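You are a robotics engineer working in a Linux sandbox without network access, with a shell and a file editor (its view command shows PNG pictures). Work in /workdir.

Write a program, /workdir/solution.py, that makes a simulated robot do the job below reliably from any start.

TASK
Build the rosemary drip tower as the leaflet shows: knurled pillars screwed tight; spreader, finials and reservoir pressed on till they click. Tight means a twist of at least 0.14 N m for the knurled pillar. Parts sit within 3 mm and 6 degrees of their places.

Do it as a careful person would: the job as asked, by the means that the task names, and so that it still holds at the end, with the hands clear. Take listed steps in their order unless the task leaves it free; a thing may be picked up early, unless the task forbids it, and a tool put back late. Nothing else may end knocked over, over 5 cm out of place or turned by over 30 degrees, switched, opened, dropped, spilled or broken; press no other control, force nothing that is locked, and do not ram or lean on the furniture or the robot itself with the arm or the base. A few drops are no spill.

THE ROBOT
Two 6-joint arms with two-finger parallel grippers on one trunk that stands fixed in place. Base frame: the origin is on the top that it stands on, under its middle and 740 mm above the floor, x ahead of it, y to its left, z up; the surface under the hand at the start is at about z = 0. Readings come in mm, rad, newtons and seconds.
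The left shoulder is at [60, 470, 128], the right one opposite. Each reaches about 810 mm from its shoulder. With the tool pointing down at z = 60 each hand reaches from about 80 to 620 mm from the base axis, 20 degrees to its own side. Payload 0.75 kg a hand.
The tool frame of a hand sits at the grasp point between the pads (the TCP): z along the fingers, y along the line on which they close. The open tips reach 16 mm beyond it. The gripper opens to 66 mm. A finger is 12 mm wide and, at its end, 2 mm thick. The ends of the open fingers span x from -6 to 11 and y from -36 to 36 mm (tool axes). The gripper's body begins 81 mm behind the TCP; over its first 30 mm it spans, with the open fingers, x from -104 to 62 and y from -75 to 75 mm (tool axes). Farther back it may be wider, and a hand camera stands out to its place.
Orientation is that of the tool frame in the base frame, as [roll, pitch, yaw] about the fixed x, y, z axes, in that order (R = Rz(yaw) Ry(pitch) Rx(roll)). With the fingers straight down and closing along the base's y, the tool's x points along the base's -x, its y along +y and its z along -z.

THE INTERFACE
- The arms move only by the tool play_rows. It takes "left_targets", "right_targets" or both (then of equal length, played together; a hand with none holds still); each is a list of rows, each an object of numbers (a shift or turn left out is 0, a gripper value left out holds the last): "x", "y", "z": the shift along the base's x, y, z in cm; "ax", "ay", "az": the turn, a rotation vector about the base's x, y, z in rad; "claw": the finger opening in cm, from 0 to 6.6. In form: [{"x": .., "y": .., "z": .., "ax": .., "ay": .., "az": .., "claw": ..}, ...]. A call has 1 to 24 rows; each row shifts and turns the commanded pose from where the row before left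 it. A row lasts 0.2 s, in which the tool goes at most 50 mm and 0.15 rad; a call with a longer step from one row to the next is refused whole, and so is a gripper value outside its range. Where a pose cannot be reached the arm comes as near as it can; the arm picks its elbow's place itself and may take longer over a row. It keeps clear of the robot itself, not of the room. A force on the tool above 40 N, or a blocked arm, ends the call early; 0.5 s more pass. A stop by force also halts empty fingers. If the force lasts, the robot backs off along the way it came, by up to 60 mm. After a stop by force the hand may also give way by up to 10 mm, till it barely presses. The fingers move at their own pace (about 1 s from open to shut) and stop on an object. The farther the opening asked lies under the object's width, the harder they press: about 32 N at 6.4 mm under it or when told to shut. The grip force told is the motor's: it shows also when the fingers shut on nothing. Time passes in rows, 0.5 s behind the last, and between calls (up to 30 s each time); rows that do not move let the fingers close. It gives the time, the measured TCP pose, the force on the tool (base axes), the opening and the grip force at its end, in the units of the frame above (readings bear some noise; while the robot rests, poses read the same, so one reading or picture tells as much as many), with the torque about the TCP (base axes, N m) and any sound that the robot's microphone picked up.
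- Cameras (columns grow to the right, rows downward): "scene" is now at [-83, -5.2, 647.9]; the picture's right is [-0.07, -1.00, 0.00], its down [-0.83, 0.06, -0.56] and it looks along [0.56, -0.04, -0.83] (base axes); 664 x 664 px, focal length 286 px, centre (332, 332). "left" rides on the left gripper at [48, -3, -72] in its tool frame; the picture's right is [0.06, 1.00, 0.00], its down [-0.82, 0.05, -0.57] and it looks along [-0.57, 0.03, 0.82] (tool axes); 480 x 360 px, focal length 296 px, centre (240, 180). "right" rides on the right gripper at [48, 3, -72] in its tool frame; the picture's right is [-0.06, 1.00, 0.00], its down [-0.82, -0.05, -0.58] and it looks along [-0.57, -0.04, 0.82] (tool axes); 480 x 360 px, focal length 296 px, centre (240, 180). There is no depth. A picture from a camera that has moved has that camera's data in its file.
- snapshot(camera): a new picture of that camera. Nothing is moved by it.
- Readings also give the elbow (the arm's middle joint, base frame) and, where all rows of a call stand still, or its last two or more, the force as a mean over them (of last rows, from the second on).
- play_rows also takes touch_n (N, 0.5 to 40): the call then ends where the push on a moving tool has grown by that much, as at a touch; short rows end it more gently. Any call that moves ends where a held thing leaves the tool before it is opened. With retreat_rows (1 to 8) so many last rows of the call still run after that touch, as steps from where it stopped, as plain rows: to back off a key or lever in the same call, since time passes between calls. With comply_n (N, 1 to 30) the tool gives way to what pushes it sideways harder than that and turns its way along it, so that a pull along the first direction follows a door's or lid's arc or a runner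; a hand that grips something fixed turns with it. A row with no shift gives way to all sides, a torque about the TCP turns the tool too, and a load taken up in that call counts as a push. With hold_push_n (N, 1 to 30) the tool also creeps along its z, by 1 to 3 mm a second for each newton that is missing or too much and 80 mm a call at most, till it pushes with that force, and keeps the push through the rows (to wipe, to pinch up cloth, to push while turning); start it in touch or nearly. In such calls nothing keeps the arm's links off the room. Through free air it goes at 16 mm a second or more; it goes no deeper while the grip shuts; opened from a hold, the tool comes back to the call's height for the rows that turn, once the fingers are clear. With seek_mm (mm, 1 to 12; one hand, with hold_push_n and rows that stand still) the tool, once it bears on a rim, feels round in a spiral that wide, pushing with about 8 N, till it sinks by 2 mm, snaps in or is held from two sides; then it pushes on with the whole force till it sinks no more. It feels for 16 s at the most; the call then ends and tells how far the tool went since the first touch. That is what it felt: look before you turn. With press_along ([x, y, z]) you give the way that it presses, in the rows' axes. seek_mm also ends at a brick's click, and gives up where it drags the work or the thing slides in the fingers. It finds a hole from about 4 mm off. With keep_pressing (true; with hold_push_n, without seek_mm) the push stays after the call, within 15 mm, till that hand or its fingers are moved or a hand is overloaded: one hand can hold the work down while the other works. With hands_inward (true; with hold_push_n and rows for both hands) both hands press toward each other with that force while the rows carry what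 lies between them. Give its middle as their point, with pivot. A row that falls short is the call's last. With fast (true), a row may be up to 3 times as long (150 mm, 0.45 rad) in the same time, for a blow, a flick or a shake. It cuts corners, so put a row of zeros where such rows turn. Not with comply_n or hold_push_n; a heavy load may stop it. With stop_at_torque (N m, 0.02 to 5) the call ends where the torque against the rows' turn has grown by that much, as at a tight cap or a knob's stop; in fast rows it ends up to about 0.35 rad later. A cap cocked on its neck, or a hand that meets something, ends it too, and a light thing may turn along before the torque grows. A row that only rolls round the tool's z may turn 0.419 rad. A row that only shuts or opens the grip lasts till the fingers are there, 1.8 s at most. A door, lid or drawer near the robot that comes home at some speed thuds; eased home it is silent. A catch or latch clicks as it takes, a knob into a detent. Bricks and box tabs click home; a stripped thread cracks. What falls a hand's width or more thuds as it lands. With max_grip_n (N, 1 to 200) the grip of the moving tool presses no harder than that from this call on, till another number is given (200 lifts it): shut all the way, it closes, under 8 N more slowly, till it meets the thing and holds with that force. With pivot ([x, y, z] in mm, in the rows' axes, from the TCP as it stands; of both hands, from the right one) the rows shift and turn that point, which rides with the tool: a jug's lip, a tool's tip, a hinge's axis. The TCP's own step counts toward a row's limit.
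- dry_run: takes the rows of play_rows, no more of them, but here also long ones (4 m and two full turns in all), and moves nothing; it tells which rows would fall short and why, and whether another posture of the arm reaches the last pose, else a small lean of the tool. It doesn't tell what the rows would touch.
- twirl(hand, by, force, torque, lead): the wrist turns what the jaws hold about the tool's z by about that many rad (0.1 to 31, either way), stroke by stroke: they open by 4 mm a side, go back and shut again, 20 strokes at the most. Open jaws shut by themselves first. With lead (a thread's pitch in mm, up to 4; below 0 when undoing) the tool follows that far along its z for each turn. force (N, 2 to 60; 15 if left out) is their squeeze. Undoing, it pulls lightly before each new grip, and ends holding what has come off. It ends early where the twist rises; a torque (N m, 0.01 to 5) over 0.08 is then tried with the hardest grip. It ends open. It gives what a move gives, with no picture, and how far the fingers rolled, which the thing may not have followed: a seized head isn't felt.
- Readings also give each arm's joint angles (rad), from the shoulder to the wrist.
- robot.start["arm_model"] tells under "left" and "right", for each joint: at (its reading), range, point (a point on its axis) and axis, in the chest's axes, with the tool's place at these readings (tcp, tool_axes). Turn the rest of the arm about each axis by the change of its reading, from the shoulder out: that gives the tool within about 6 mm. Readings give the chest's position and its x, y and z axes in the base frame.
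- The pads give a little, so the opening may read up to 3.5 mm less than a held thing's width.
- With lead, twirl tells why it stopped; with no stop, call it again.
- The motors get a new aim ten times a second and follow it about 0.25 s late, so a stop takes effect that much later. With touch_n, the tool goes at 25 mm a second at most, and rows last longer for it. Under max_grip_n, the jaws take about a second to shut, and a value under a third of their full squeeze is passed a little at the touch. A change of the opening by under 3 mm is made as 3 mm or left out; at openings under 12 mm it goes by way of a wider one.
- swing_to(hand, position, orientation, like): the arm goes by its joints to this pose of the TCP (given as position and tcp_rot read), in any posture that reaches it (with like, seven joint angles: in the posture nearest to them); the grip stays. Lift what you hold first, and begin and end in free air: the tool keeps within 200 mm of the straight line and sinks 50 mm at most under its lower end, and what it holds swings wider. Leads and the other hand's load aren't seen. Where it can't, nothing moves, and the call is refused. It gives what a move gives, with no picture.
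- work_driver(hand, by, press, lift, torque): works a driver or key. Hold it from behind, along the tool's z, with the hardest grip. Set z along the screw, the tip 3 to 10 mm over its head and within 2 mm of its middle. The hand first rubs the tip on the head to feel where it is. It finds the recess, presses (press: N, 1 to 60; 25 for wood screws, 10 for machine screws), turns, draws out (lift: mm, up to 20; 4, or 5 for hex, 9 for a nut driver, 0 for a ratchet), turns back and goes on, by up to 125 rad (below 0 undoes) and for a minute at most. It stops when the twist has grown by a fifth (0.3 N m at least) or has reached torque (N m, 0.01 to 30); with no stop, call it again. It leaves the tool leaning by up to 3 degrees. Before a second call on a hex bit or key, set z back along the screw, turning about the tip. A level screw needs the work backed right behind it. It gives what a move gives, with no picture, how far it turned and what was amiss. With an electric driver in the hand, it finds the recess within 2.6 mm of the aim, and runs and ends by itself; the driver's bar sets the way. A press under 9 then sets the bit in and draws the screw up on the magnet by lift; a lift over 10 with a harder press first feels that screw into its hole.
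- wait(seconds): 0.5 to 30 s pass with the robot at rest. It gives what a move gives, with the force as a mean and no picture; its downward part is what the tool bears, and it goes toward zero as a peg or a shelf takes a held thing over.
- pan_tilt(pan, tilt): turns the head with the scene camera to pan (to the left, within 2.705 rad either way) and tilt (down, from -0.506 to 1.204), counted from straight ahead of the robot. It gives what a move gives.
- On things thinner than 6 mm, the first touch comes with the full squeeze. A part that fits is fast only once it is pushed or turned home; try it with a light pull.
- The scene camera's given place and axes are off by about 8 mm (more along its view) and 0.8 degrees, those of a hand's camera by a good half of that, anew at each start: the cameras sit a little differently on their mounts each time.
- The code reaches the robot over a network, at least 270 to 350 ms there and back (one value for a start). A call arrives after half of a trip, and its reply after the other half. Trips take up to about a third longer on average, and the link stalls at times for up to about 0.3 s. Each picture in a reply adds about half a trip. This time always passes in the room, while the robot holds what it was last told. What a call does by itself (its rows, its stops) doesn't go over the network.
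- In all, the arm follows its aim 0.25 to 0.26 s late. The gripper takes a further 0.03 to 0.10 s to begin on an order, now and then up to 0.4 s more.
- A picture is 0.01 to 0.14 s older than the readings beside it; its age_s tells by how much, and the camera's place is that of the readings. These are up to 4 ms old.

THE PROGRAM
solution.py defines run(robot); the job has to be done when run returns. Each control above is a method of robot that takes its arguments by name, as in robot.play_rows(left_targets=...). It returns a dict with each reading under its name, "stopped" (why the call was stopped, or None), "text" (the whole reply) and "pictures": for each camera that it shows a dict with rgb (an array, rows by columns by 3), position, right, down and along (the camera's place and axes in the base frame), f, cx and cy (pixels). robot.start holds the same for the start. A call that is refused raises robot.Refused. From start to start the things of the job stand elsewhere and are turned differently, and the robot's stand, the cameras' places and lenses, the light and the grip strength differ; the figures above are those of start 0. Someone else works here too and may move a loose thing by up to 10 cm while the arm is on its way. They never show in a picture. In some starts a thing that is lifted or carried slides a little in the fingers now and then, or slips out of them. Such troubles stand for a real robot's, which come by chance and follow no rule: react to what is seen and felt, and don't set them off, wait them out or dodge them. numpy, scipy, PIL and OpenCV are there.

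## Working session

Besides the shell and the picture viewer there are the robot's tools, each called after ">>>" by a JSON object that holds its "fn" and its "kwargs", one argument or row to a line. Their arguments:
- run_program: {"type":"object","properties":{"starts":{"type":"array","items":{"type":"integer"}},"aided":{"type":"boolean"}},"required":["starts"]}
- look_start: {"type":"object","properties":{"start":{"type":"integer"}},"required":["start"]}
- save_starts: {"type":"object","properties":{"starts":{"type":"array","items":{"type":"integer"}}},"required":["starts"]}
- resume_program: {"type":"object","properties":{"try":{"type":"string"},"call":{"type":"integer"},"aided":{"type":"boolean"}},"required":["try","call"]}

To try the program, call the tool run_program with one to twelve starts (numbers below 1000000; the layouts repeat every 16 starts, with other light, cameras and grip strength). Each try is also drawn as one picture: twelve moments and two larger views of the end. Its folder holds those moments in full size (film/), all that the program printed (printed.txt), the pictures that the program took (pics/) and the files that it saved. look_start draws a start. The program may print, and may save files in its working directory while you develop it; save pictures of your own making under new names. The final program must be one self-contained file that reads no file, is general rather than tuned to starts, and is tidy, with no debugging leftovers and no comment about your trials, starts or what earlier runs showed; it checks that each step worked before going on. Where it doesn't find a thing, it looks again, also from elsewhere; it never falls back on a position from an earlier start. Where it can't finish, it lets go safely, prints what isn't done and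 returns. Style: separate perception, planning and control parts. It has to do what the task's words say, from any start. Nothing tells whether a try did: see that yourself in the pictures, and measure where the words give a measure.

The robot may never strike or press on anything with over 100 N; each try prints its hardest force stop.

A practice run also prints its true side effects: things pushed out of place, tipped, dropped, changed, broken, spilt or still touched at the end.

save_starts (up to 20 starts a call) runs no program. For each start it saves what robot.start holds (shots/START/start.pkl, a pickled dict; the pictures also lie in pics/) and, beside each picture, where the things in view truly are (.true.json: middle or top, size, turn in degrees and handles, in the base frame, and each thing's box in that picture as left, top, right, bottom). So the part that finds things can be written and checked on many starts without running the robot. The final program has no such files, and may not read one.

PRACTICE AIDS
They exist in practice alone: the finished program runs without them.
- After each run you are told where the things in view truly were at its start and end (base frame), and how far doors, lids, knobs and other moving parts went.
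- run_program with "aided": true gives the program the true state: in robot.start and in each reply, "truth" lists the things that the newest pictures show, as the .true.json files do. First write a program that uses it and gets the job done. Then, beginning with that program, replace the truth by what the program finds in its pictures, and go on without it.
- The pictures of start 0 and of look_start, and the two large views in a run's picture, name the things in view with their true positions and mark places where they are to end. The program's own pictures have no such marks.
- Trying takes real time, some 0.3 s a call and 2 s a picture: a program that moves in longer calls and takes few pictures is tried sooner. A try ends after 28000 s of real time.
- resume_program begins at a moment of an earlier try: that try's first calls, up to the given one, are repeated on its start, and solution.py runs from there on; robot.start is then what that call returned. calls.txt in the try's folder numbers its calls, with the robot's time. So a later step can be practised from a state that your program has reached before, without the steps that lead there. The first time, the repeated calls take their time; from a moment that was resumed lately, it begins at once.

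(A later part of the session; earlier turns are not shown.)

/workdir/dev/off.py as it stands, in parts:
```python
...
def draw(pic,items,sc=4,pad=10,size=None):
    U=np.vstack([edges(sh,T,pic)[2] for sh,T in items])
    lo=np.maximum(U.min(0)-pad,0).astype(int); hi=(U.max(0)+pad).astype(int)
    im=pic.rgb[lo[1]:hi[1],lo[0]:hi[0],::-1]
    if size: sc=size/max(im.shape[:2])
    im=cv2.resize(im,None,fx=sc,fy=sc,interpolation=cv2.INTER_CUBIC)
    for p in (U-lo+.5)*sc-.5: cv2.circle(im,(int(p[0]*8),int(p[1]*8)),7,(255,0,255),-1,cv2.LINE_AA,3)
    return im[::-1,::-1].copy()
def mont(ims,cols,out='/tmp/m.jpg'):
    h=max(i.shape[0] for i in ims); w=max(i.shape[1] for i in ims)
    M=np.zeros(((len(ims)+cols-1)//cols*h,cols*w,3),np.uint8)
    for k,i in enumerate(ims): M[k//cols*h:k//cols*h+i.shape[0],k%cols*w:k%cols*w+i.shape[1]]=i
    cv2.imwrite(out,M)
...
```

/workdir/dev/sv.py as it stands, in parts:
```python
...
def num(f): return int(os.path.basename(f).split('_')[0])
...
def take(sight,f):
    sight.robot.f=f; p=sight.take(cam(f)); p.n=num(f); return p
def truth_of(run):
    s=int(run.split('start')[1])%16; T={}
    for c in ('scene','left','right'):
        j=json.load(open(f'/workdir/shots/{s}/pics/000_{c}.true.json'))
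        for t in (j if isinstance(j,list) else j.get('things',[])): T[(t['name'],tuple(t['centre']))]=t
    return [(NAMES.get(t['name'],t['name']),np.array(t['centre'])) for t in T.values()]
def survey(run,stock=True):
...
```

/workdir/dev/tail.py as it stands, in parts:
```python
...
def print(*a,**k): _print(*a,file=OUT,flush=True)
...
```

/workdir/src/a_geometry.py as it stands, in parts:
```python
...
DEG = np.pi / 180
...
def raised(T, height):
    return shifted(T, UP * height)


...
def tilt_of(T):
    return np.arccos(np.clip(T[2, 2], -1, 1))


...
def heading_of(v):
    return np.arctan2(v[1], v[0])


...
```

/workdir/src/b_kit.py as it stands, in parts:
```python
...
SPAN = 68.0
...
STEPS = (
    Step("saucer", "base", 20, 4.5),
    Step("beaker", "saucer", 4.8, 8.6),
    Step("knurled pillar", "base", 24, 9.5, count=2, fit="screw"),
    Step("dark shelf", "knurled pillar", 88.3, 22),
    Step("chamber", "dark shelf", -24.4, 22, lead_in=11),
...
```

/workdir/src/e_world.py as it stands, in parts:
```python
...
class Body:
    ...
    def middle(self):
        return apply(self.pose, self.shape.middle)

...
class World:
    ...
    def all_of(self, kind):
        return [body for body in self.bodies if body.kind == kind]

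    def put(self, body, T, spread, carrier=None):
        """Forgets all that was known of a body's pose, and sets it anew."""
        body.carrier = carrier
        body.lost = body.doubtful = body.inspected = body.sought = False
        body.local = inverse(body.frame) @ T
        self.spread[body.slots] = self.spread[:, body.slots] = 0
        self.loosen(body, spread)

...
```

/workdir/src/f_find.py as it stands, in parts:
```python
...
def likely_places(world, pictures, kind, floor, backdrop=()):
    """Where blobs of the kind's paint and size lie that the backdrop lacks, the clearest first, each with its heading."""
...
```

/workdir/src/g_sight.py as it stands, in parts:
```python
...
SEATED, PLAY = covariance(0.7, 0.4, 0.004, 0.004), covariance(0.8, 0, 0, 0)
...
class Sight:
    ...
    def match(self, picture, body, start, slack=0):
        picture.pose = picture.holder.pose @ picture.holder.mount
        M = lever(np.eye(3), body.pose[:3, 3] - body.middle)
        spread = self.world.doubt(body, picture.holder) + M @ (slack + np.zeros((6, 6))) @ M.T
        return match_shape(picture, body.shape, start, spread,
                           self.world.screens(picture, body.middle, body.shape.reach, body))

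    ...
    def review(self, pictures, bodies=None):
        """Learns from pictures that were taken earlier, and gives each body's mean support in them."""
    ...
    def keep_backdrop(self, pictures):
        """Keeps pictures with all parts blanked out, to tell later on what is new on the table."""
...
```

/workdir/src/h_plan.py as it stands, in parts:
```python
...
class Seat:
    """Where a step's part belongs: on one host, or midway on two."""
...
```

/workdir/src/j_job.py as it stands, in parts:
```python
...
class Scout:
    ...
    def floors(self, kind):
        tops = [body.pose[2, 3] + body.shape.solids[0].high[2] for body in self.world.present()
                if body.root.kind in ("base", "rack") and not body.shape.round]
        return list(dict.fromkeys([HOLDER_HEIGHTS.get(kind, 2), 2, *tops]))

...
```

```bash
cd /workdir; cat > /tmp/s1.py <<'E'
exec(open('/workdir/dev/sv.py').read())
_find=Sight.find
def find(s,pictures,kind,floors,toppled=False,near=None):
    r=_find(s,pictures,kind,floors,toppled,near)
    REC.append((kind,r)); return r
Sight.find=find
for run in sys.argv[1:]:
    REC=[]; t=time.time()
    S,pics,rest=survey(run); T=truth_of(run)
    out=[]
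    for kind,r in REC[1:]:
        tr=[c for k,c in T if k==kind]
        ok=bool(r) and (not tr or min(np.linalg.norm(r[0].middle-c) for c in tr)<15)
        n=2 if kind in('plain pillar','knurled pillar','finial') else 1
        out.append('%s%s%d/%d'%(kind[:3],'' if ok or n==2 else '!',100*r[0].support if r else 0,100*r[1].support if len(r)>1 else 0))
    print(run,len(pics),' '.join(out),'%.0fs'%(time.time()-t))
E
(python /tmp/s1.py 044_start75 045_start75 044_start70 044_start71 044_start72 044_start73 044_start74 046_start73 &  python /tmp/s1.py 041_start64 041_start69 043_start58 043_start61 043_start62 043_start64 043_start66 043_start68; wait) 2>&1 | sort
```

```text
041_start64 29 dar70/70 pal80/80 pla78/69 pla69/0 knu76/75 knu75/0 sto64/0 noz66/42 bas79/0 res82/57 cha76/55 bea75/33 sau70/0 lid70/0 rin71/0 fin89/78 fin78/40 spr78/36 fil60/39 14s
041_start69 27 dar74/74 pal80/80 pla79/66 pla66/22 knu73/65 knu71/0 sto80/0 noz70/0 bas82/0 res80/71 cha77/62 bea76/34 sau70/0 lid73/14 rin87/0 fin68/66 fin66/0 spr85/45 fil70/33 14s
043_start58 29 dar75/75 pal86/86 pla80/75 pla75/30 knu82/66 knu66/0 sto82/0 noz78/0 bas81/0 res93/20 cha79/67 bea89/48 sau73/0 lid69/6 rin90/0 fin93/82 fin82/54 spr72/47 fil70/32 14s
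043_start61 29 dar78/78 pal92/92 pla86/84 pla84/0 knu80/74 knu76/0 sto73/0 noz69/0 bas82/0 res90/58 cha80/68 bea82/61 sau78/0 lid61/10 rin90/0 fin78/77 fin77/28 spr74/48 fil76/42 14s
043_start62 27 dar77/77 pal89/89 pla78/71 pla71/0 knu73/71 knu71/25 sto76/0 noz74/39 bas77/0 res83/53 cha82/57 bea79/25 sau73/0 lid77/0 rin90/0 fin87/84 fin84/56 spr73/49 fil69/35 13s
043_start64 29 dar71/71 pal80/80 pla79/71 pla71/22 knu76/73 knu73/0 sto67/0 noz65/42 bas81/0 res82/56 cha76/59 bea75/0 sau69/0 lid71/0 rin73/0 fin92/79 fin79/50 spr77/36 fil62/38 14s
043_start66 29 dar78/78 pal83/83 pla83/81 pla81/27 knu74/68 knu68/0 sto75/0 noz72/0 bas77/71 res81/51 cha78/64 bea81/27 sau74/0 lid71/0 rin85/0 fin80/74 fin74/52 spr71/56 fil74/0 14s
043_start68 29 dar81/81 pal87/87 pla78/75 pla75/0 knu74/73 knu73/0 sto73/0 noz68/0 bas79/0 res86/53 cha83/63 bea88/47 sau75/0 lid73/36 rin88/0 fin84/83 fin83/39 spr80/55 fil56/41 14s
044_start70 29 dar72/72 pal79/79 pla80/74 pla74/27 knu74/69 knu69/0 sto82/0 noz50/30 bas73/55 res86/0 cha79/60 bea84/28 sau74/0 lid72/0 rin83/0 fin82/78 fin78/40 spr75/41 fil64/36 14s
044_start71 28 dar70/70 pal78/78 pla72/67 pla67/0 knu66/64 knu74/0 sto65/0 noz61/0 bas79/0 res85/50 cha75/51 bea73/33 sau71/0 lid61/0 rin86/0 fin71/62 fin62/30 spr69/50 fil64/25 15s
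044_start72 29 dar76/76 pal85/85 pla80/77 pla77/40 knu76/75 knu71/0 sto71/0 noz72/0 bas76/0 res84/48 cha78/60 bea76/68 sau68/0 lid66/29 rin91/0 fin85/74 fin74/51 spr68/40 fil67/36 14s
044_start73 29 dar70/70 pal89/89 pla80/70 pla70/0 knu77/66 knu66/0 sto67/0 noz61/0 bas78/0 res81/55 cha79/50 bea80/23 sau75/0 lid81/0 rin82/0 fin75/73 fin73/32 spr72/45 fil67/30 13s
044_start74 29 dar80/80 pal86/86 pla85/74 pla74/22 knu76/68 knu68/32 sto81/0 noz76/0 bas83/0 res84/20 cha82/69 bea90/54 sau73/0 lid72/14 rin92/22 fin88/85 fin85/44 spr73/47 fil71/34 13s
044_start75 27 dar78/78 pal80/80 pla76/73 pla73/0 knu71/59 knu59/29 sto75/0 noz70/27 bas65/0 res84/69 cha74/53 bea81/46 sau67/0 lid70/14 rin91/0 fin75/74 fin74/51 spr64/44 fil50/30 13s
045_start75 27 dar76/76 pal82/82 pla76/74 pla74/0 knu70/58 knu58/29 sto78/0 noz70/26 bas65/0 res84/64 cha74/57 bea81/48 sau68/0 lid72/39 rin90/0 fin76/73 fin73/35 spr65/44 fil54/31 14s
046_start73 29 dar68/68 pal90/90 pla77/66 pla66/0 knu75/65 knu65/0 sto73/0 noz60/0 bas76/0 res82/55 cha80/56 bea82/0 sau76/0 lid79/0 rin85/0 fin73/72 fin72/34 spr72/47 fil58/32 13s
```

```bash
cd /workdir/runs; grep -h "inspect" 03*/out.txt 04*/out.txt 029*/out.txt | python3 -c "
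import sys,re,collections
D=collections.defaultdict(list)
for l in sys.stdin:
    m=re.match(r'\s*inspect ([a-z ]+?) \[([^\]]*)\]\s*(?:\[([^\]]*)\] (\d+) ([\d.]+))?',l)
    if m: D[m[1]].append('%s%s'%(int(float(m[5])*100),'t' if int(m[4])>20 else '')+('*' if abs(float(m[2].split()[1]))>450 else '') if m[5] else '-')
for k,v in D.items(): print(k,' '.join(sorted(v)))
"; cat ../dev/x4.py
```

```text
knurled pillar - 60 68 68t 69 69 69 70 70 70 70 70t 71 71 71 72t 72t 73t 74 74t 74t 74t 74t 75t 75t
filter 40t 53t 55t 56t 56t 56t 56t 57 59* 60 60* 60* 62 63 63 64 64 65 65 66t 67 72t 77t 77t 78t 79t 79t 80t 80t
plain pillar - - - - - - - - - - - - - - - - 0 0 0 0 0 0 0 0 0 0 0 0 0 0 0 0 0 0 0 0 0* 0* 0* 0* 0* 0* 0* 0* 27t 27t 30t* 30t* 31t* 32t 32t* 34t 37t 38t 39t 39t 43t 45t 48t 48t 49t 52t 54t 54t 54t 54t 55t 55t 55t 57 57t 60t 61t 61t 62t 62t 63t 63t 64t 65t 65t 67t 67t 69t 69t 71t 71t 74 76 76 76 78
stopper - 53* 54 55 56t 60 60t* 61t 62t 63t 63t 65t 66 66t 67t 70 73 73 73* 74 74 76 81
beaker - - 72t 73* 75t 75t 78 82 83 83 83 83* 84*
dark shelf - 69 69 70 71 71 73 80 80 83
ring - 80 81t 82 83 83t 84t 85 86 86t 87 88 88 89t
saucer - - - 61 64 64 65 67 69 70* 72 73
spreader - - - - - 0 0* 65 67 67 67 68 70 72 74 79 79
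base - - - 0 56 57
basket 59 60t 69 74
pale shelf 79 84 86 89 90 95 99
finial - - - - - - - - - - - - - - - - - - - - - - - - - - - - - 66 66t 67 69 69 70 72 72 72 72 72 73 73t 74 74 75 76 76t 76t 77t 77t 78 78t 78t 79 79 80 80t 81t 82t 82t 84t
chamber 0 0 0 0 0 0 0 0 0 0 0 0 0 0 0 0* 0* 0* 30 31t 32 32t 32t 35t 35t 35t 39t 44t 56t 71t 75 76 79 79 80
nozzle 66 67t 69 70 71 72 73 73 76 76 77
lid - - 51 52 56 57 59 59 60 60 64 68
reservoir - 70t 80 80 82 82 83
# recovery test: lets go of every fourth part once, from higher up; also fakes a moved base once
def experiment(job):
    k0=int(os.path.basename(os.getcwd()).split('start')[1]); order=[(s.kind,n) for s in STEPS for n in range(s.count)]
    todo={o for i,o in enumerate(order) if (i+k0)%4==0}; _place=Fitter.place; rng=np.random.default_rng(k0)
    def place(s,seat):
        key=(seat.step.kind,len(job.tower.get(seat.step.kind,[])))
        if key in todo:
            todo.discard(key); a=s.arm; print('Trying DROP',key)
            v=unit((seat.pose-a.hand.pose)[:3,3]*LEVEL); a.glide(shifted(a.hand.pose,70*UP+v*rng.random()*20)); v=v*.8
            w=a.release_opening/10
            try: a.send([dict(x=v[0],y=v[1],z=.3,ax=rng.normal()*.04,ay=rng.normal()*.04,claw=w)]*3,a.hand.q)
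            except Mishap: pass
            a.lead*=0; a.open_to(0); raise Mishap('left')
        return _place(s,seat)
    Fitter.place=place; _f=Job.fit; when=order[(k0*5)%11]
    def fit(s,step,number):
        if (step.kind,number)==when:
            b=s.tower['base'][0]; d=rot_z(rng.random()*6.3)@[30+60*rng.random(),0,0]; print('Trying BASE SHIFT',when,d)
            b.local=shifted(b.local,d)@pose(R=rot_z(.2))
        return _f(s,step,number)
    Job.fit=fit; job.do()
```

```bash
cd /workdir; cat > /tmp/s2.py <<'E'
exec(open('/workdir/dev/sv.py').read())
S,pics,rest=survey('044_start75')
b=S.world.all_of('filter')[0]; print(b.lost)
sc=Scout(None,S)
for s in S.find(pics,'filter',sc.floors('filter'),True): print(s.middle,round(tilt_of(s.pose)/DEG),round(s.support,2))
for ns,pt in (((83,86,88),None),((92,95,97),None)):
    P=[take(S,f) for f in rest if num(f) in ns]; S.review(P)
    print(ns,[(s.middle,round(tilt_of(s.pose)/DEG),round(s.support,2)) for s in S.find(P,'filter',[2],True)[:3]])
E
python /tmp/s2.py
```

```text
True
[ 357.88 -661.53   14.12] 101 0.64
[517.62 611.25  13.42] 99 0.54
[516.55 588.56  15.81] 98 0.53
[ 118.98 -145.46   35.48] 0 0.51
[564.99 655.7   15.54] 108 0.41
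[ 559.55 -211.31    9.42] 98 0.34
[ 240.54 -689.66   13.62] 100 0.31
[ 653.75 -218.2    12.11] 102 0.29
[ 119.72 -676.5    11.56] 100 0.12
(83, 86, 88) [(array([ 691.47, -219.15,    7.68]), 104, np.float64(0.51)), (array([ 704.93, -696.56,    7.28]), 103, np.float64(0.45)), (array([ 364.31, -674.12,    8.61]), 98, np.float64(0.32))]
(92, 95, 97) [(array([519.1 , 609.41,  10.31]), 98, np.float64(0.5)), (array([594.28, 609.31,  11.19]), 95, np.float64(0.44)), (array([594.41, 624.76,  10.74]), 101, np.float64(0.42))]
```

```bash
cd /workdir; cat >> dev/sv.py <<'E'
def build_upto(S,kind):
    W=S.world; base=W.all_of('base')[0]; tower={'base':[base]}
    for st in STEPS:
        if st.kind==kind: break
        for n in range(st.count):
            hosts=tower[st.host]
            seat=Seat(st,hosts,(-SPAN,SPAN)[n]) if st.count>len(hosts) else Seat(st,hosts if st.count<len(hosts) else [hosts[n]])
            b=W.all_of(st.kind)[n]; W.put(b,raised(seat.pose,-4*(st.fit=='screw')),SEATED,seat.carrier); tower.setdefault(st.kind,[]).append(b)
E
cat > /tmp/s3.py <<'E'
exec(open('/workdir/dev/sv.py').read())
S,pics,rest=survey('044_start73'); S.keep_backdrop(pics); build_upto(S,'pale shelf')
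b=S.world.all_of('pale shelf')[0]; b.lost=True
sc=Scout(None,S); ims=[]
for a,c in ((999,1003),(1005,1010),(1012,1020),(1023,1069)):
    t=time.time()
    P=[take(S,f) for f in rest if a<=num(f)<=c]; S.review(P)
    F=S.find(P,b.kind,sc.floors(b.kind),True)
    print(a,c,len(P),[(s.middle.round(),round(tilt_of(s.pose)/DEG),round(float(s.support),2)) for s in F[:4]],'%.1fs'%(time.time()-t))
    for fl in (2,12): print('   ',fl,[(T[:2,3],round(heading_of(T[:3,0])/DEG)) for T in itertools.islice(likely_places(S.world,P,b.kind,fl,S.backdrop),3)])
    if F and len(P)<6: ims+=[draw(p,[(b.shape,F[0].pose)],400,crop=False) for p in P[:3]]
if ims: mont(ims,3)
E
python /tmp/s3.py
```

```text
999 1003 3 [(array([449., -77.,  18.]), 5, 0.55), (array([449., -78.,  19.]), 6, 0.54)] 3.9s
    2 [(array([452., -68.]), 90), (array([ 388., -120.]), 48), (array([ 560., -268.]), 174)]
    12 [(array([452., -76.]), 96), (array([ 552., -268.]), 174), (array([448., -28.]), 90)]
1005 1010 3 [(array([448., -76.,  16.]), 5, 0.49), (array([448., -76.,  14.]), 4, 0.48), (array([444., -22.,  18.]), 0, 0.32)] 4.3s
    2 [(array([452., -68.]), 90), (array([ 552., -264.]), 174), (array([404., -96.]), 36)]
    12 [(array([448., -76.]), 90), (array([ 552., -268.]), 0), (array([452., -24.]), 87)]
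1012 1020 5 [] 3.7s
    2 [(array([448., -16.]), 0), (array([484., -52.]), 129), (array([ 356., -148.]), 66)]
    12 [(array([484., -60.]), 138), (array([ 552., -268.]), 0), (array([444., -24.]), 93)]
1023 1069 23 [(array([453., -74.,  19.]), 6, 0.67), (array([451., -75.,  22.]), 8, 0.67), (array([-93., -90.,  16.]), 0, 0.43), (array([-100.,  -93.,    6.]), 0, 0.41)] 8.9s
    2 [(array([464., -72.]), 105), (array([ 68., -68.]), 30), (array([ 580., -264.]), 0)]
    12 [(array([456., -72.]), 102), (array([100., -84.]), 69), (array([ 576., -272.]), 174)]
```

```bash
cd /workdir; cat src/a_geometry.py | sed -n 1,257p; cat dev/ed.py
```

```text
"""Builds the rosemary drip tower.

Parts of this file: geometry, the kit's shapes, perception, planning, control, the job.
Lengths are in mm, angles in rad, and poses are 4 x 4 matrices in the base frame.
"""
import contextlib
import functools
import itertools
from dataclasses import dataclass

import cv2
import numpy as np
from scipy import ndimage

# ======================================================================================
# Geometry
# ======================================================================================

UP, LEVEL = np.array([0.0, 0.0, 1.0]), np.array([1.0, 1.0, 0.0])
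DEG = np.pi / 180


def unit(v):
    return v / np.maximum(np.linalg.norm(v, axis=-1, keepdims=True), 1e-9)


def cross(a, b):
    return a[..., [1, 2, 0]] * b[..., [2, 0, 1]] - a[..., [2, 0, 1]] * b[..., [1, 2, 0]]


def rotation(vector):
    return cv2.Rodrigues(np.array(vector, float))[0]


def rotation_vector(R):
    skew = np.array([R[2, 1] - R[1, 2], R[0, 2] - R[2, 0], R[1, 0] - R[0, 1]]) / 2
    sine, cosine = np.linalg.norm(skew), (np.trace(R) - 1) / 2
    if cosine < -0.99:
        return cv2.Rodrigues(np.array(R))[0].ravel()
    return skew if sine < 1e-9 else skew * np.arctan2(sine, cosine) / sine


def rot_x(a):
    return rotation([a, 0, 0])


def rot_y(a):
    return rotation([0, a, 0])


def rot_z(a):
    return rotation([0, 0, a])


def turn_between(a, b):
    """The smallest rotation that takes the unit vector a to b."""
    axis = cross(a, b)
    return rotation(unit(axis) * np.arctan2(np.linalg.norm(axis), a @ b))


def pose(position=(0, 0, 0), R=None):
    T = np.eye(4)
    T[:3, 3] = position
    if R is not None:
        T[:3, :3] = R
    return T


def inverse(T):
    return pose(-T[:3, :3].T @ T[:3, 3], T[:3, :3].T)


def apply(T, points):
    return np.asarray(points, float) @ T[:3, :3].T + T[:3, 3]


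def shifted(T, shift):
    return pose(T[:3, 3] + shift, T[:3, :3])


def raised(T, height):
    return shifted(T, UP * height)


def nudged(T, step):
    """T shifted by step[:3] and turned about its own origin by step[3:], in the parent's axes."""
    return pose(T[:3, 3] + step[:3], rotation(step[3:]) @ T[:3, :3])


def difference(A, B):
    """The step that nudges B to A."""
    return np.r_[A[:3, 3] - B[:3, 3], rotation_vector(A[:3, :3] @ B[:3, :3].T)]


def tilt_of(T):
    return np.arccos(np.clip(T[2, 2], -1, 1))


def upright(T):
    return pose(T[:3, 3], turn_between(T[:3, 2], UP) @ T[:3, :3])


def heading_of(v):
    return np.arctan2(v[1], v[0])


def on_table(T):
    return pose(T[:3, 3] * LEVEL, rot_z(heading_of(T[:, 0])))


def flat_distance(a, b):
    return np.hypot(a[0] - b[0], a[1] - b[1])


class Lathe:
    """A solid of revolution about an upright axis.

    Its outline is a closed list of (radius, height) that runs outward along the bottom first.
    """

    CELL = 0.25

    def __init__(self, paint, outline, at=(0, 0), unseen=()):
        self.paint = paint
        self.at = np.array([*at, 0.0])
        self.outline = np.array(outline, float)
        along = unit(np.roll(self.outline, -1, 0) - self.outline)
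        self.normals = np.c_[along[:, 1], -along[:, 0]]
        self.rims = [i for i, (r, _) in enumerate(outline) if r > 0 and i not in unseen]
        radius, heights = self.outline[:, 0].max(), self.outline[:, 1]
        self.low = self.at + [-radius, -radius, heights.min()]
        self.high = self.at + [radius, radius, heights.max()]
        self.floor = heights.min() - 2
        self.corners = self.at + [(r * np.cos(a), r * np.sin(a), z) for r, z in outline for a in np.arange(16) * np.pi / 8]

    def field(self):
        """The signed distance from the outline on a grid of radius and height."""
        grid = np.meshgrid(np.arange(0, self.high[0] - self.at[0] + 2, self.CELL),
                           np.arange(self.floor, self.high[2] + 2, self.CELL), indexing="ij")
        cells = np.stack(grid, -1) + 1e-4
        nearest, inside = np.full(grid[0].shape, np.inf), np.zeros(grid[0].shape, bool)
        for a, b in zip(self.outline, np.roll(self.outline, -1, 0)):
            if a[0] or b[0]:
                share = np.clip((cells - a) @ (b - a) / ((b - a) @ (b - a)), 0, 1)
                nearest = np.minimum(nearest, np.linalg.norm(cells - a - share[..., None] * (b - a), axis=-1))
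            if a[1] != b[1]:
                share = (cells[..., 1] - a[1]) / (b[1] - a[1])
                inside ^= (share > 0) & (share < 1) & (a[0] + share * (b[0] - a[0]) > cells[..., 0])
        return np.where(inside, -nearest, nearest)

    def distance(self, points):
        r = np.hypot(points[..., 0] - self.at[0], points[..., 1] - self.at[1]) / self.CELL
        z = (points[..., 2] - self.floor) / self.CELL
        i, j = np.minimum(r, self.field.shape[0] - 1), np.clip(z, 0, self.field.shape[1] - 1)
        near = self.field[(i + 0.5).astype(int), (j + 0.5).astype(int)]
        beyond = np.hypot(r - i, z - j) * self.CELL
        return np.where(beyond > 0, np.hypot(near - 1.5, beyond) + 1.5, near)

    def edges(self, eye, spacing):
        """Rows of point, tangent and outward normal (zero on a crease) of the edges that face the eye."""
        eye = eye - self.at
        found = []
        for i in self.rims:
            r, z = self.outline[i]
            angles = np.linspace(0, 2 * np.pi, max(12, int(2 * np.pi * r / spacing)), endpoint=False)
            radial = np.c_[np.cos(angles), np.sin(angles), 0 * angles]
            points = radial * r + UP * z
            faces = [radial * n[0] + UP * n[1] for n in self.normals[[i - 1, i]]]
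            found.append(edge_rows(points, cross(UP, radial), *faces, eye))
        for a, b, n in zip(self.outline, np.roll(self.outline, -1, 0), self.normals):
            if n[0] < 0.2:
                continue
            cosine = (n[0] * a[0] + n[1] * (a[1] - eye[2])) / (n[0] * np.hypot(*eye[:2]) + 1e-9)
            if abs(cosine) > 0.95:
                continue
            count = int(np.linalg.norm(b - a) / spacing * np.hypot(*unit(eye)[:2])) + 1
            line = a + np.outer((np.arange(count) + 0.5) / count, b - a)
            for angle in heading_of(eye) + np.arccos(cosine) * np.array([-1, 1]):
                plane = np.array([[np.cos(angle), np.sin(angle), 0], UP])
                found.append(np.c_[line @ plane, np.tile(np.r_[unit(b - a) @ plane, n @ plane], (count, 1))])
        found = np.vstack(found)
        found[:, :3] += self.at
        return found


class Slab:
    """A box with round holes (x, y, radius) through it."""

    def __init__(self, paint, low, high, holes=()):
        self.paint, self.holes = paint, holes
        self.low, self.high = np.array(low, float), np.array(high, float)
        self.corners = np.array(list(itertools.product(*zip(self.low, self.high))))

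    def distance(self, points):
        beyond = np.maximum(self.low - points, points - self.high)
        result = np.linalg.norm(np.maximum(beyond, 0), axis=-1) + np.minimum(beyond.max(-1), 0)
        for x, y, radius in self.holes:
            result = np.maximum(result, radius - np.hypot(points[..., 0] - x, points[..., 1] - y))
        return result

    def edges(self, eye, spacing):
        middle, half, axes = (self.low + self.high) / 2, (self.high - self.low) / 2, np.eye(3)
        found = []
        for k, a, b in itertools.product(range(3), (-1, 1), (-1, 1)):
            count = int(half[k] / spacing) + 1
            steps = (2 * np.arange(count) + 1) / count - 1
            faces = [np.tile(n, (count, 1)) for n in (a * axes[k - 1], b * axes[k - 2])]
            points = middle + half * (np.outer(steps, axes[k]) + sum(faces))
            found.append(edge_rows(points, np.tile(axes[k], (count, 1)), *faces, eye))
        for x, y, radius in self.holes:
            angles = np.linspace(0, 2 * np.pi, max(20, int(2 * np.pi * radius / spacing)), endpoint=False)
            radial = np.c_[np.cos(angles), np.sin(angles), 0 * angles]
            found.append(np.c_[radial * radius + [x, y, self.high[2]], cross(UP, radial), 0 * radial])
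        return np.vstack(found)


def edge_rows(points, tangents, face_a, face_b, eye):
    """Keeps those points of an edge between two faces that show as an outline or as a sharp crease."""
    sight = unit(eye - points)
    facing_a, facing_b = (face_a * sight).sum(1), (face_b * sight).sum(1)
    outline = (facing_a > 0) != (facing_b > 0)
    crease = (np.minimum(facing_a, facing_b) > 0.15) & ((face_a * face_b).sum(1) < 0.5)
    return np.c_[points, tangents, (face_a + face_b) * outline[:, None]][outline | crease]


class Shape:
    """A rigid set of solids."""

    def __init__(self, *solids):
        self.solids = solids
        self.low = np.min([s.low for s in solids], 0)
        self.high = np.max([s.high for s in solids], 0)
        self.middle = (self.low + self.high) / 2
        self.height, self.radius = self.high[2], self.high[0]
        self.reach = np.linalg.norm(self.high - self.middle)
        self.round = all(isinstance(s, Lathe) for s in solids)

    def distance(self, points):
        return np.min([s.distance(points) for s in self.solids], 0)

    def hides(self, points, eye, margin):
        """Tells for each point whether the shape, grown by the margin, lies between it and the eye."""
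        hidden = np.zeros(len(points), bool)
        length = np.linalg.norm(eye - points, axis=1)
        rays = (eye - points) / length[:, None] + 1e-9
        for solid in self.solids:
            a, b = (solid.low - margin - points) / rays, (solid.high + margin - points) / rays
            enter = np.maximum(np.minimum(a, b).max(1), 0.3)
            leave = np.minimum(np.maximum(a, b).min(1), length)
            hit = np.flatnonzero((leave > enter) & ~hidden)
            if len(hit):
                steps = np.linspace(enter[hit], leave[hit], 36).T[..., None]
                hidden[hit] = solid.distance(points[hit, None] + steps * rays[hit, None]).min(1) < margin
        return hidden


def sub(f,a,b):
    f=f'/workdir/src/{f}.py' if '/' not in f else f
    s=open(f).read(); assert s.count(a)==1,(f,a,s.count(a)); open(f,'w').write(s.replace(a,b))
def between(f,a,b,new):
    """replaces from the start of a up to the start of b (None = end)"""
    f=f'/workdir/src/{f}.py' if '/' not in f else f
    s=open(f).read(); assert s.count(a)==1,(f,a,s.count(a)); i=s.index(a); j=s.index(b,i+1) if b else len(s); open(f,'w').write(s[:i]+new+s[j:])
```

```bash
cd /workdir; cat src/i_control.py
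```

```text
# ======================================================================================
# Control: moving soft arms with friction in their joints
# ======================================================================================

# How stiff each joint is, in N mm / rad.
STIFFNESS = np.array([43, 265, 240, 15, 45, 10]) * 1000.0
ROW_NAMES, ROW_UNITS = ("x", "y", "z", "ax", "ay", "az"), np.repeat([0.1, 1], 3)
FULL_GRIP, LIGHT_GRIP, LIGHT_PUSH, FIRM_PUSH = 200, 12, 3.5, 14


def sag(q):
    """How far each joint's aim has to lie from a posture for the arm to bear its own weight there."""
    hand = np.sin(q[1] + q[2] + q[4] * np.cos(q[3]))
    forearm = np.sin(q[1] + q[2])
    elbow = 9 * forearm + 3 * hand
    return -np.array([0, 15.5 * np.sin(q[1] + 0.2) + elbow, elbow, 0, 4.3 * hand, 0]) / 1000


def band(q):
    """How far each joint's aim can lead before friction lets the joint follow."""
    return np.array([3.2, 3.9, 7.5, 2.8, 3.7, 2.8]) / 1000 + np.eye(6)[1] * 0.6 * abs(sag(q))


def ahead(q, move):
    """The aim that makes the joints end a move at the posture q."""
    return q + np.clip(2 * move, -0.8 * band(q), 0.8 * band(q))


@contextlib.contextmanager
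def expecting_stop(cause):
    try:
        yield
    except Mishap as stop:
        if cause not in str(stop):
            raise


class Arm:
    """Moves one hand. Its lead is how far the joints' aims lie ahead of their readings, apart from the sag."""

    def __init__(self, robot, world, hand):
        self.robot, self.world, self.hand, self.side = robot, world, hand, hand.side
        self.lead, self.load, self.clicks = np.zeros(6), None, 0
        self.note(robot.start)

    def note(self, reply):
        self.reply = reply
        self.clicks += any(sound in str(reply.get("heard")) for sound in ("click", "snap"))
        for side, hand in self.world.hands.items():
            self.world.move_hand(hand, joints_for(side, read_pose(reply, side)))
            hand.opening = reply[f"{side}_width"]

    def play(self, aims, **options):
        """Takes the joints' aims through the given postures, a row for each."""
        poses = forward(self.side, [q + sag(q) for q in (self.hand.q + self.lead, *aims)])
        rows = [dict(zip(ROW_NAMES, difference(b, a) * ROW_UNITS)) for a, b in zip(poses, poses[1:])]
        for first in range(0, len(rows), 24):
            self.send(rows[first:first + 24], aims[:first + 24][-1], **options)

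    def send(self, rows, aim, **options):
        try:
            self.note(self.robot.play_rows(**{f"{self.side}_targets": rows}, **options))
        except self.robot.Refused as refusal:
            raise Mishap(str(refusal)) from refusal
        trouble = self.reply["stopped"] or next((why for name, why in self.reply.items() if "out of reach" in name), None)
        self.lead = np.zeros(6) if trouble else aim - self.hand.q
        if trouble:
            raise Mishap(trouble)

    def open_to(self, opening, squeeze=FULL_GRIP):
        self.send([{"claw": opening / 10}], self.hand.q + self.lead, max_grip_n=squeeze)

    def await_fingers(self):
        for _ in range(8):
            before = self.hand.opening
            self.send([{}], self.hand.q + self.lead)
            if abs(self.hand.opening - before) < 0.4:
                break

    def shut_on(self, width, squeeze):
        """Tells whether the fingers shut on a thing of that width. Tips that drag on the table are eased off it."""
        self.open_to(0, squeeze)
        self.await_fingers()
        if self.hand.opening > width + 2.5:
            self.ease_off()
            self.await_fingers()
        return -4.5 < self.hand.opening - width < 2.5

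    @property
    def release_opening(self):
        return min(self.hand.opening + 18, FULLY_OPEN)

    def let_go(self):
        """Stops pushing, opens the fingers and draws them back."""
        if self.load:
            self.world.hand_over(self.load, None)
        self.load = None
        self.ease_off()
        self.open_to(self.release_opening)
        self.glide(backed(self.hand.pose, 35), 8)

    def follow(self, postures):
        """Goes through free air, where a joint that has moved must lead by about its band."""
        before = [self.hand.q, *postures]
        self.play([ahead(q, q - last) for q, last in zip(postures, before)])
        moved, limit = self.hand.q - before[-2], band(self.hand.q)
        self.lead += 0.4 * (abs(moved) > 0.003) * (np.sign(moved) * 0.9 * limit - self.lead)
        self.lead += 0.5 * (np.clip(self.lead, -limit, limit) - self.lead)

    def travel(self, T):
        """Goes to a pose by a planned route, easing in and out of each leg."""
        room = Room(self.world, self.hand, self.hand.opening, self.load)
        corners = [self.hand.q, *plan_route(room, self.hand.q, self.hand.readings_for(T))]
        postures = []
        for a, b in zip(corners, corners[1:]):
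            for count in itertools.count(2):
                leg = a + np.outer(np.cumsum([0, 0.5, *[1] * (count - 2), 0.5]) / (count - 1), b - a)
                poses = forward(self.side, leg)
                steps = np.array([difference(*pair) for pair in zip(poses, poses[1:])]).reshape(-1, 2, 3)
                if np.all(np.linalg.norm(steps, axis=2) < [34, 0.115]):
                    break
            postures.extend(leg[1:])
        self.follow(postures)

    def glide(self, T, stride=15):
        """Goes to a pose in a straight line."""
        step = difference(T, self.hand.pose)
        count = int(max(np.linalg.norm(step[:3]) / stride, np.linalg.norm(step[3:]) / 0.08)) + 1
        self.follow([self.posture_for(nudged(self.hand.pose, step * (k + 1) / count)) for k in range(count)])

    def posture_for(self, T):
        """The shoulder sticks the most, so where it would move but little, the other joints stand in for it."""
        q = self.hand.readings_for(T)
        lag, others = q[1] - self.hand.q[1], [0, 2, 3, 4, 5]
        if abs(lag) < 0.006:
            moves = jacobian(self.hand.frames_at(q), apply(T, self.tip)) * np.repeat([[1], [20]], 3, 0)
            q[others] += np.linalg.lstsq(moves[:, others], moves[:, 1] * lag, rcond=None)[0]
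            q[1] -= lag
        return q

    @property
    def tip(self):
        """The held part's foot, or else the point between the pads, in the tool frame."""
        return self.load.local[:3, 3] if self.load else PINCH

    def miss(self, goal):
        return apply(self.hand.pose, self.tip) - apply(goal, self.tip)

    def height_above(self, goal):
        return self.miss(goal)[2]

    def settle(self, goal, aside=0.6, height=1.0):
        """Steps to the goal again and again till the hand rests about that near to it."""
        for allowance in np.linspace(1, 1.8, 10):
            x, y, z = self.miss(goal)
            turn = np.linalg.norm(difference(goal, self.hand.pose)[3:])
            if max(np.hypot(x, y) / aside, abs(z) / height, turn / 0.012) < allowance:
                break
            self.glide(goal, 8)
            if self.height_above(goal) > 2 and self.reply[f"{self.side}_wrist_force"][2] > 19:
                raise Mishap("something is in the hand's way")

    def lower(self, goal, firm_below=0.0):
        """Feeds straight down to the goal, or till something bears the hand; gives its miss when it last sank.

        It leans on what resists only lightly, but below the given height ever more firmly.
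        """
        miss = lowest = self.miss(goal)
        force, steer, stalls = 0.0, np.zeros(3), 0
        trace = []  # dev
        while lowest[2] > 0:
            firm = 1.5 < lowest[2] < firm_below
            if stalls >= 4 and (force >= FIRM_PUSH or not firm):
                break
            q, give = self.posture_for(shifted(goal, steer + UP * max(miss[2] - 2, -1))), self.give(force)
            self.play([ahead(q, q + give * (force > 0) - self.hand.q) + give])
            sunk, miss = miss[2] - self.height_above(goal), self.miss(goal)
            force += (1.8 - sunk) * (1.1 if force > LIGHT_PUSH else 0.45)
            force = np.clip(force, -LIGHT_PUSH, FIRM_PUSH if firm else LIGHT_PUSH)
            steer = 0.75 * steer - 0.5 * miss * LEVEL * (force > LIGHT_PUSH)
            trace.append("%.1f,%.1f,%.1f/%.0f" % (*miss, force))  # dev
            lowest, stalls = (miss, 0) if miss[2] < lowest[2] - 0.6 else (lowest, stalls + (force > 0))
        say("      lower", *trace)
        return lowest

    def give(self, force):
        """How far the joints give under a downward push of the pads."""
        return jacobian(self.hand.frames_at(self.hand.q), apply(self.hand.pose, PINCH))[2] * -force / STIFFNESS

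    def bear(self, goal, force):
        """Pushes straight down with a force, on the upright line through the goal."""
        here, give = self.hand.readings_for(raised(goal, self.height_above(goal))), self.give(force)
        first, last = self.hand.q + self.lead, ahead(here, give) + give
        self.play(np.linspace(first, last, 3 + int(abs(last - first).max() / 0.02))[1:])

    def push(self, line, forces):
        """Bears down with one force after the other. The work sways toward the shoulder, so it steers against that."""
        aim = shifted(line, 1.6 * unit((line[:3, 3] - SHOULDER[self.side]) * LEVEL))
        for force in forces:
            self.bear(aim, force)
            aim = shifted(aim, -0.7 * self.miss(line) * LEVEL)
            yield force

    def roll(self, angle, **options):
        """Turns the last joint alone."""
        aim = self.hand.q + self.lead
        self.play(np.linspace(aim, aim + np.eye(6)[5] * angle, int(abs(angle) / 0.14) + 2)[1:], **options)

    def twist(self, angle, torque):
        """Rolls the hand, and tells whether the torque stopped it."""
        with expecting_stop("torque"):
            self.roll(angle, stop_at_torque=torque)
            return False
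        return True

    def ease_off(self):
        """Ends a push. The joints' friction then turns about, which may read as too much force."""
        with expecting_stop("force"):
            self.bear(self.hand.pose, 0)
```

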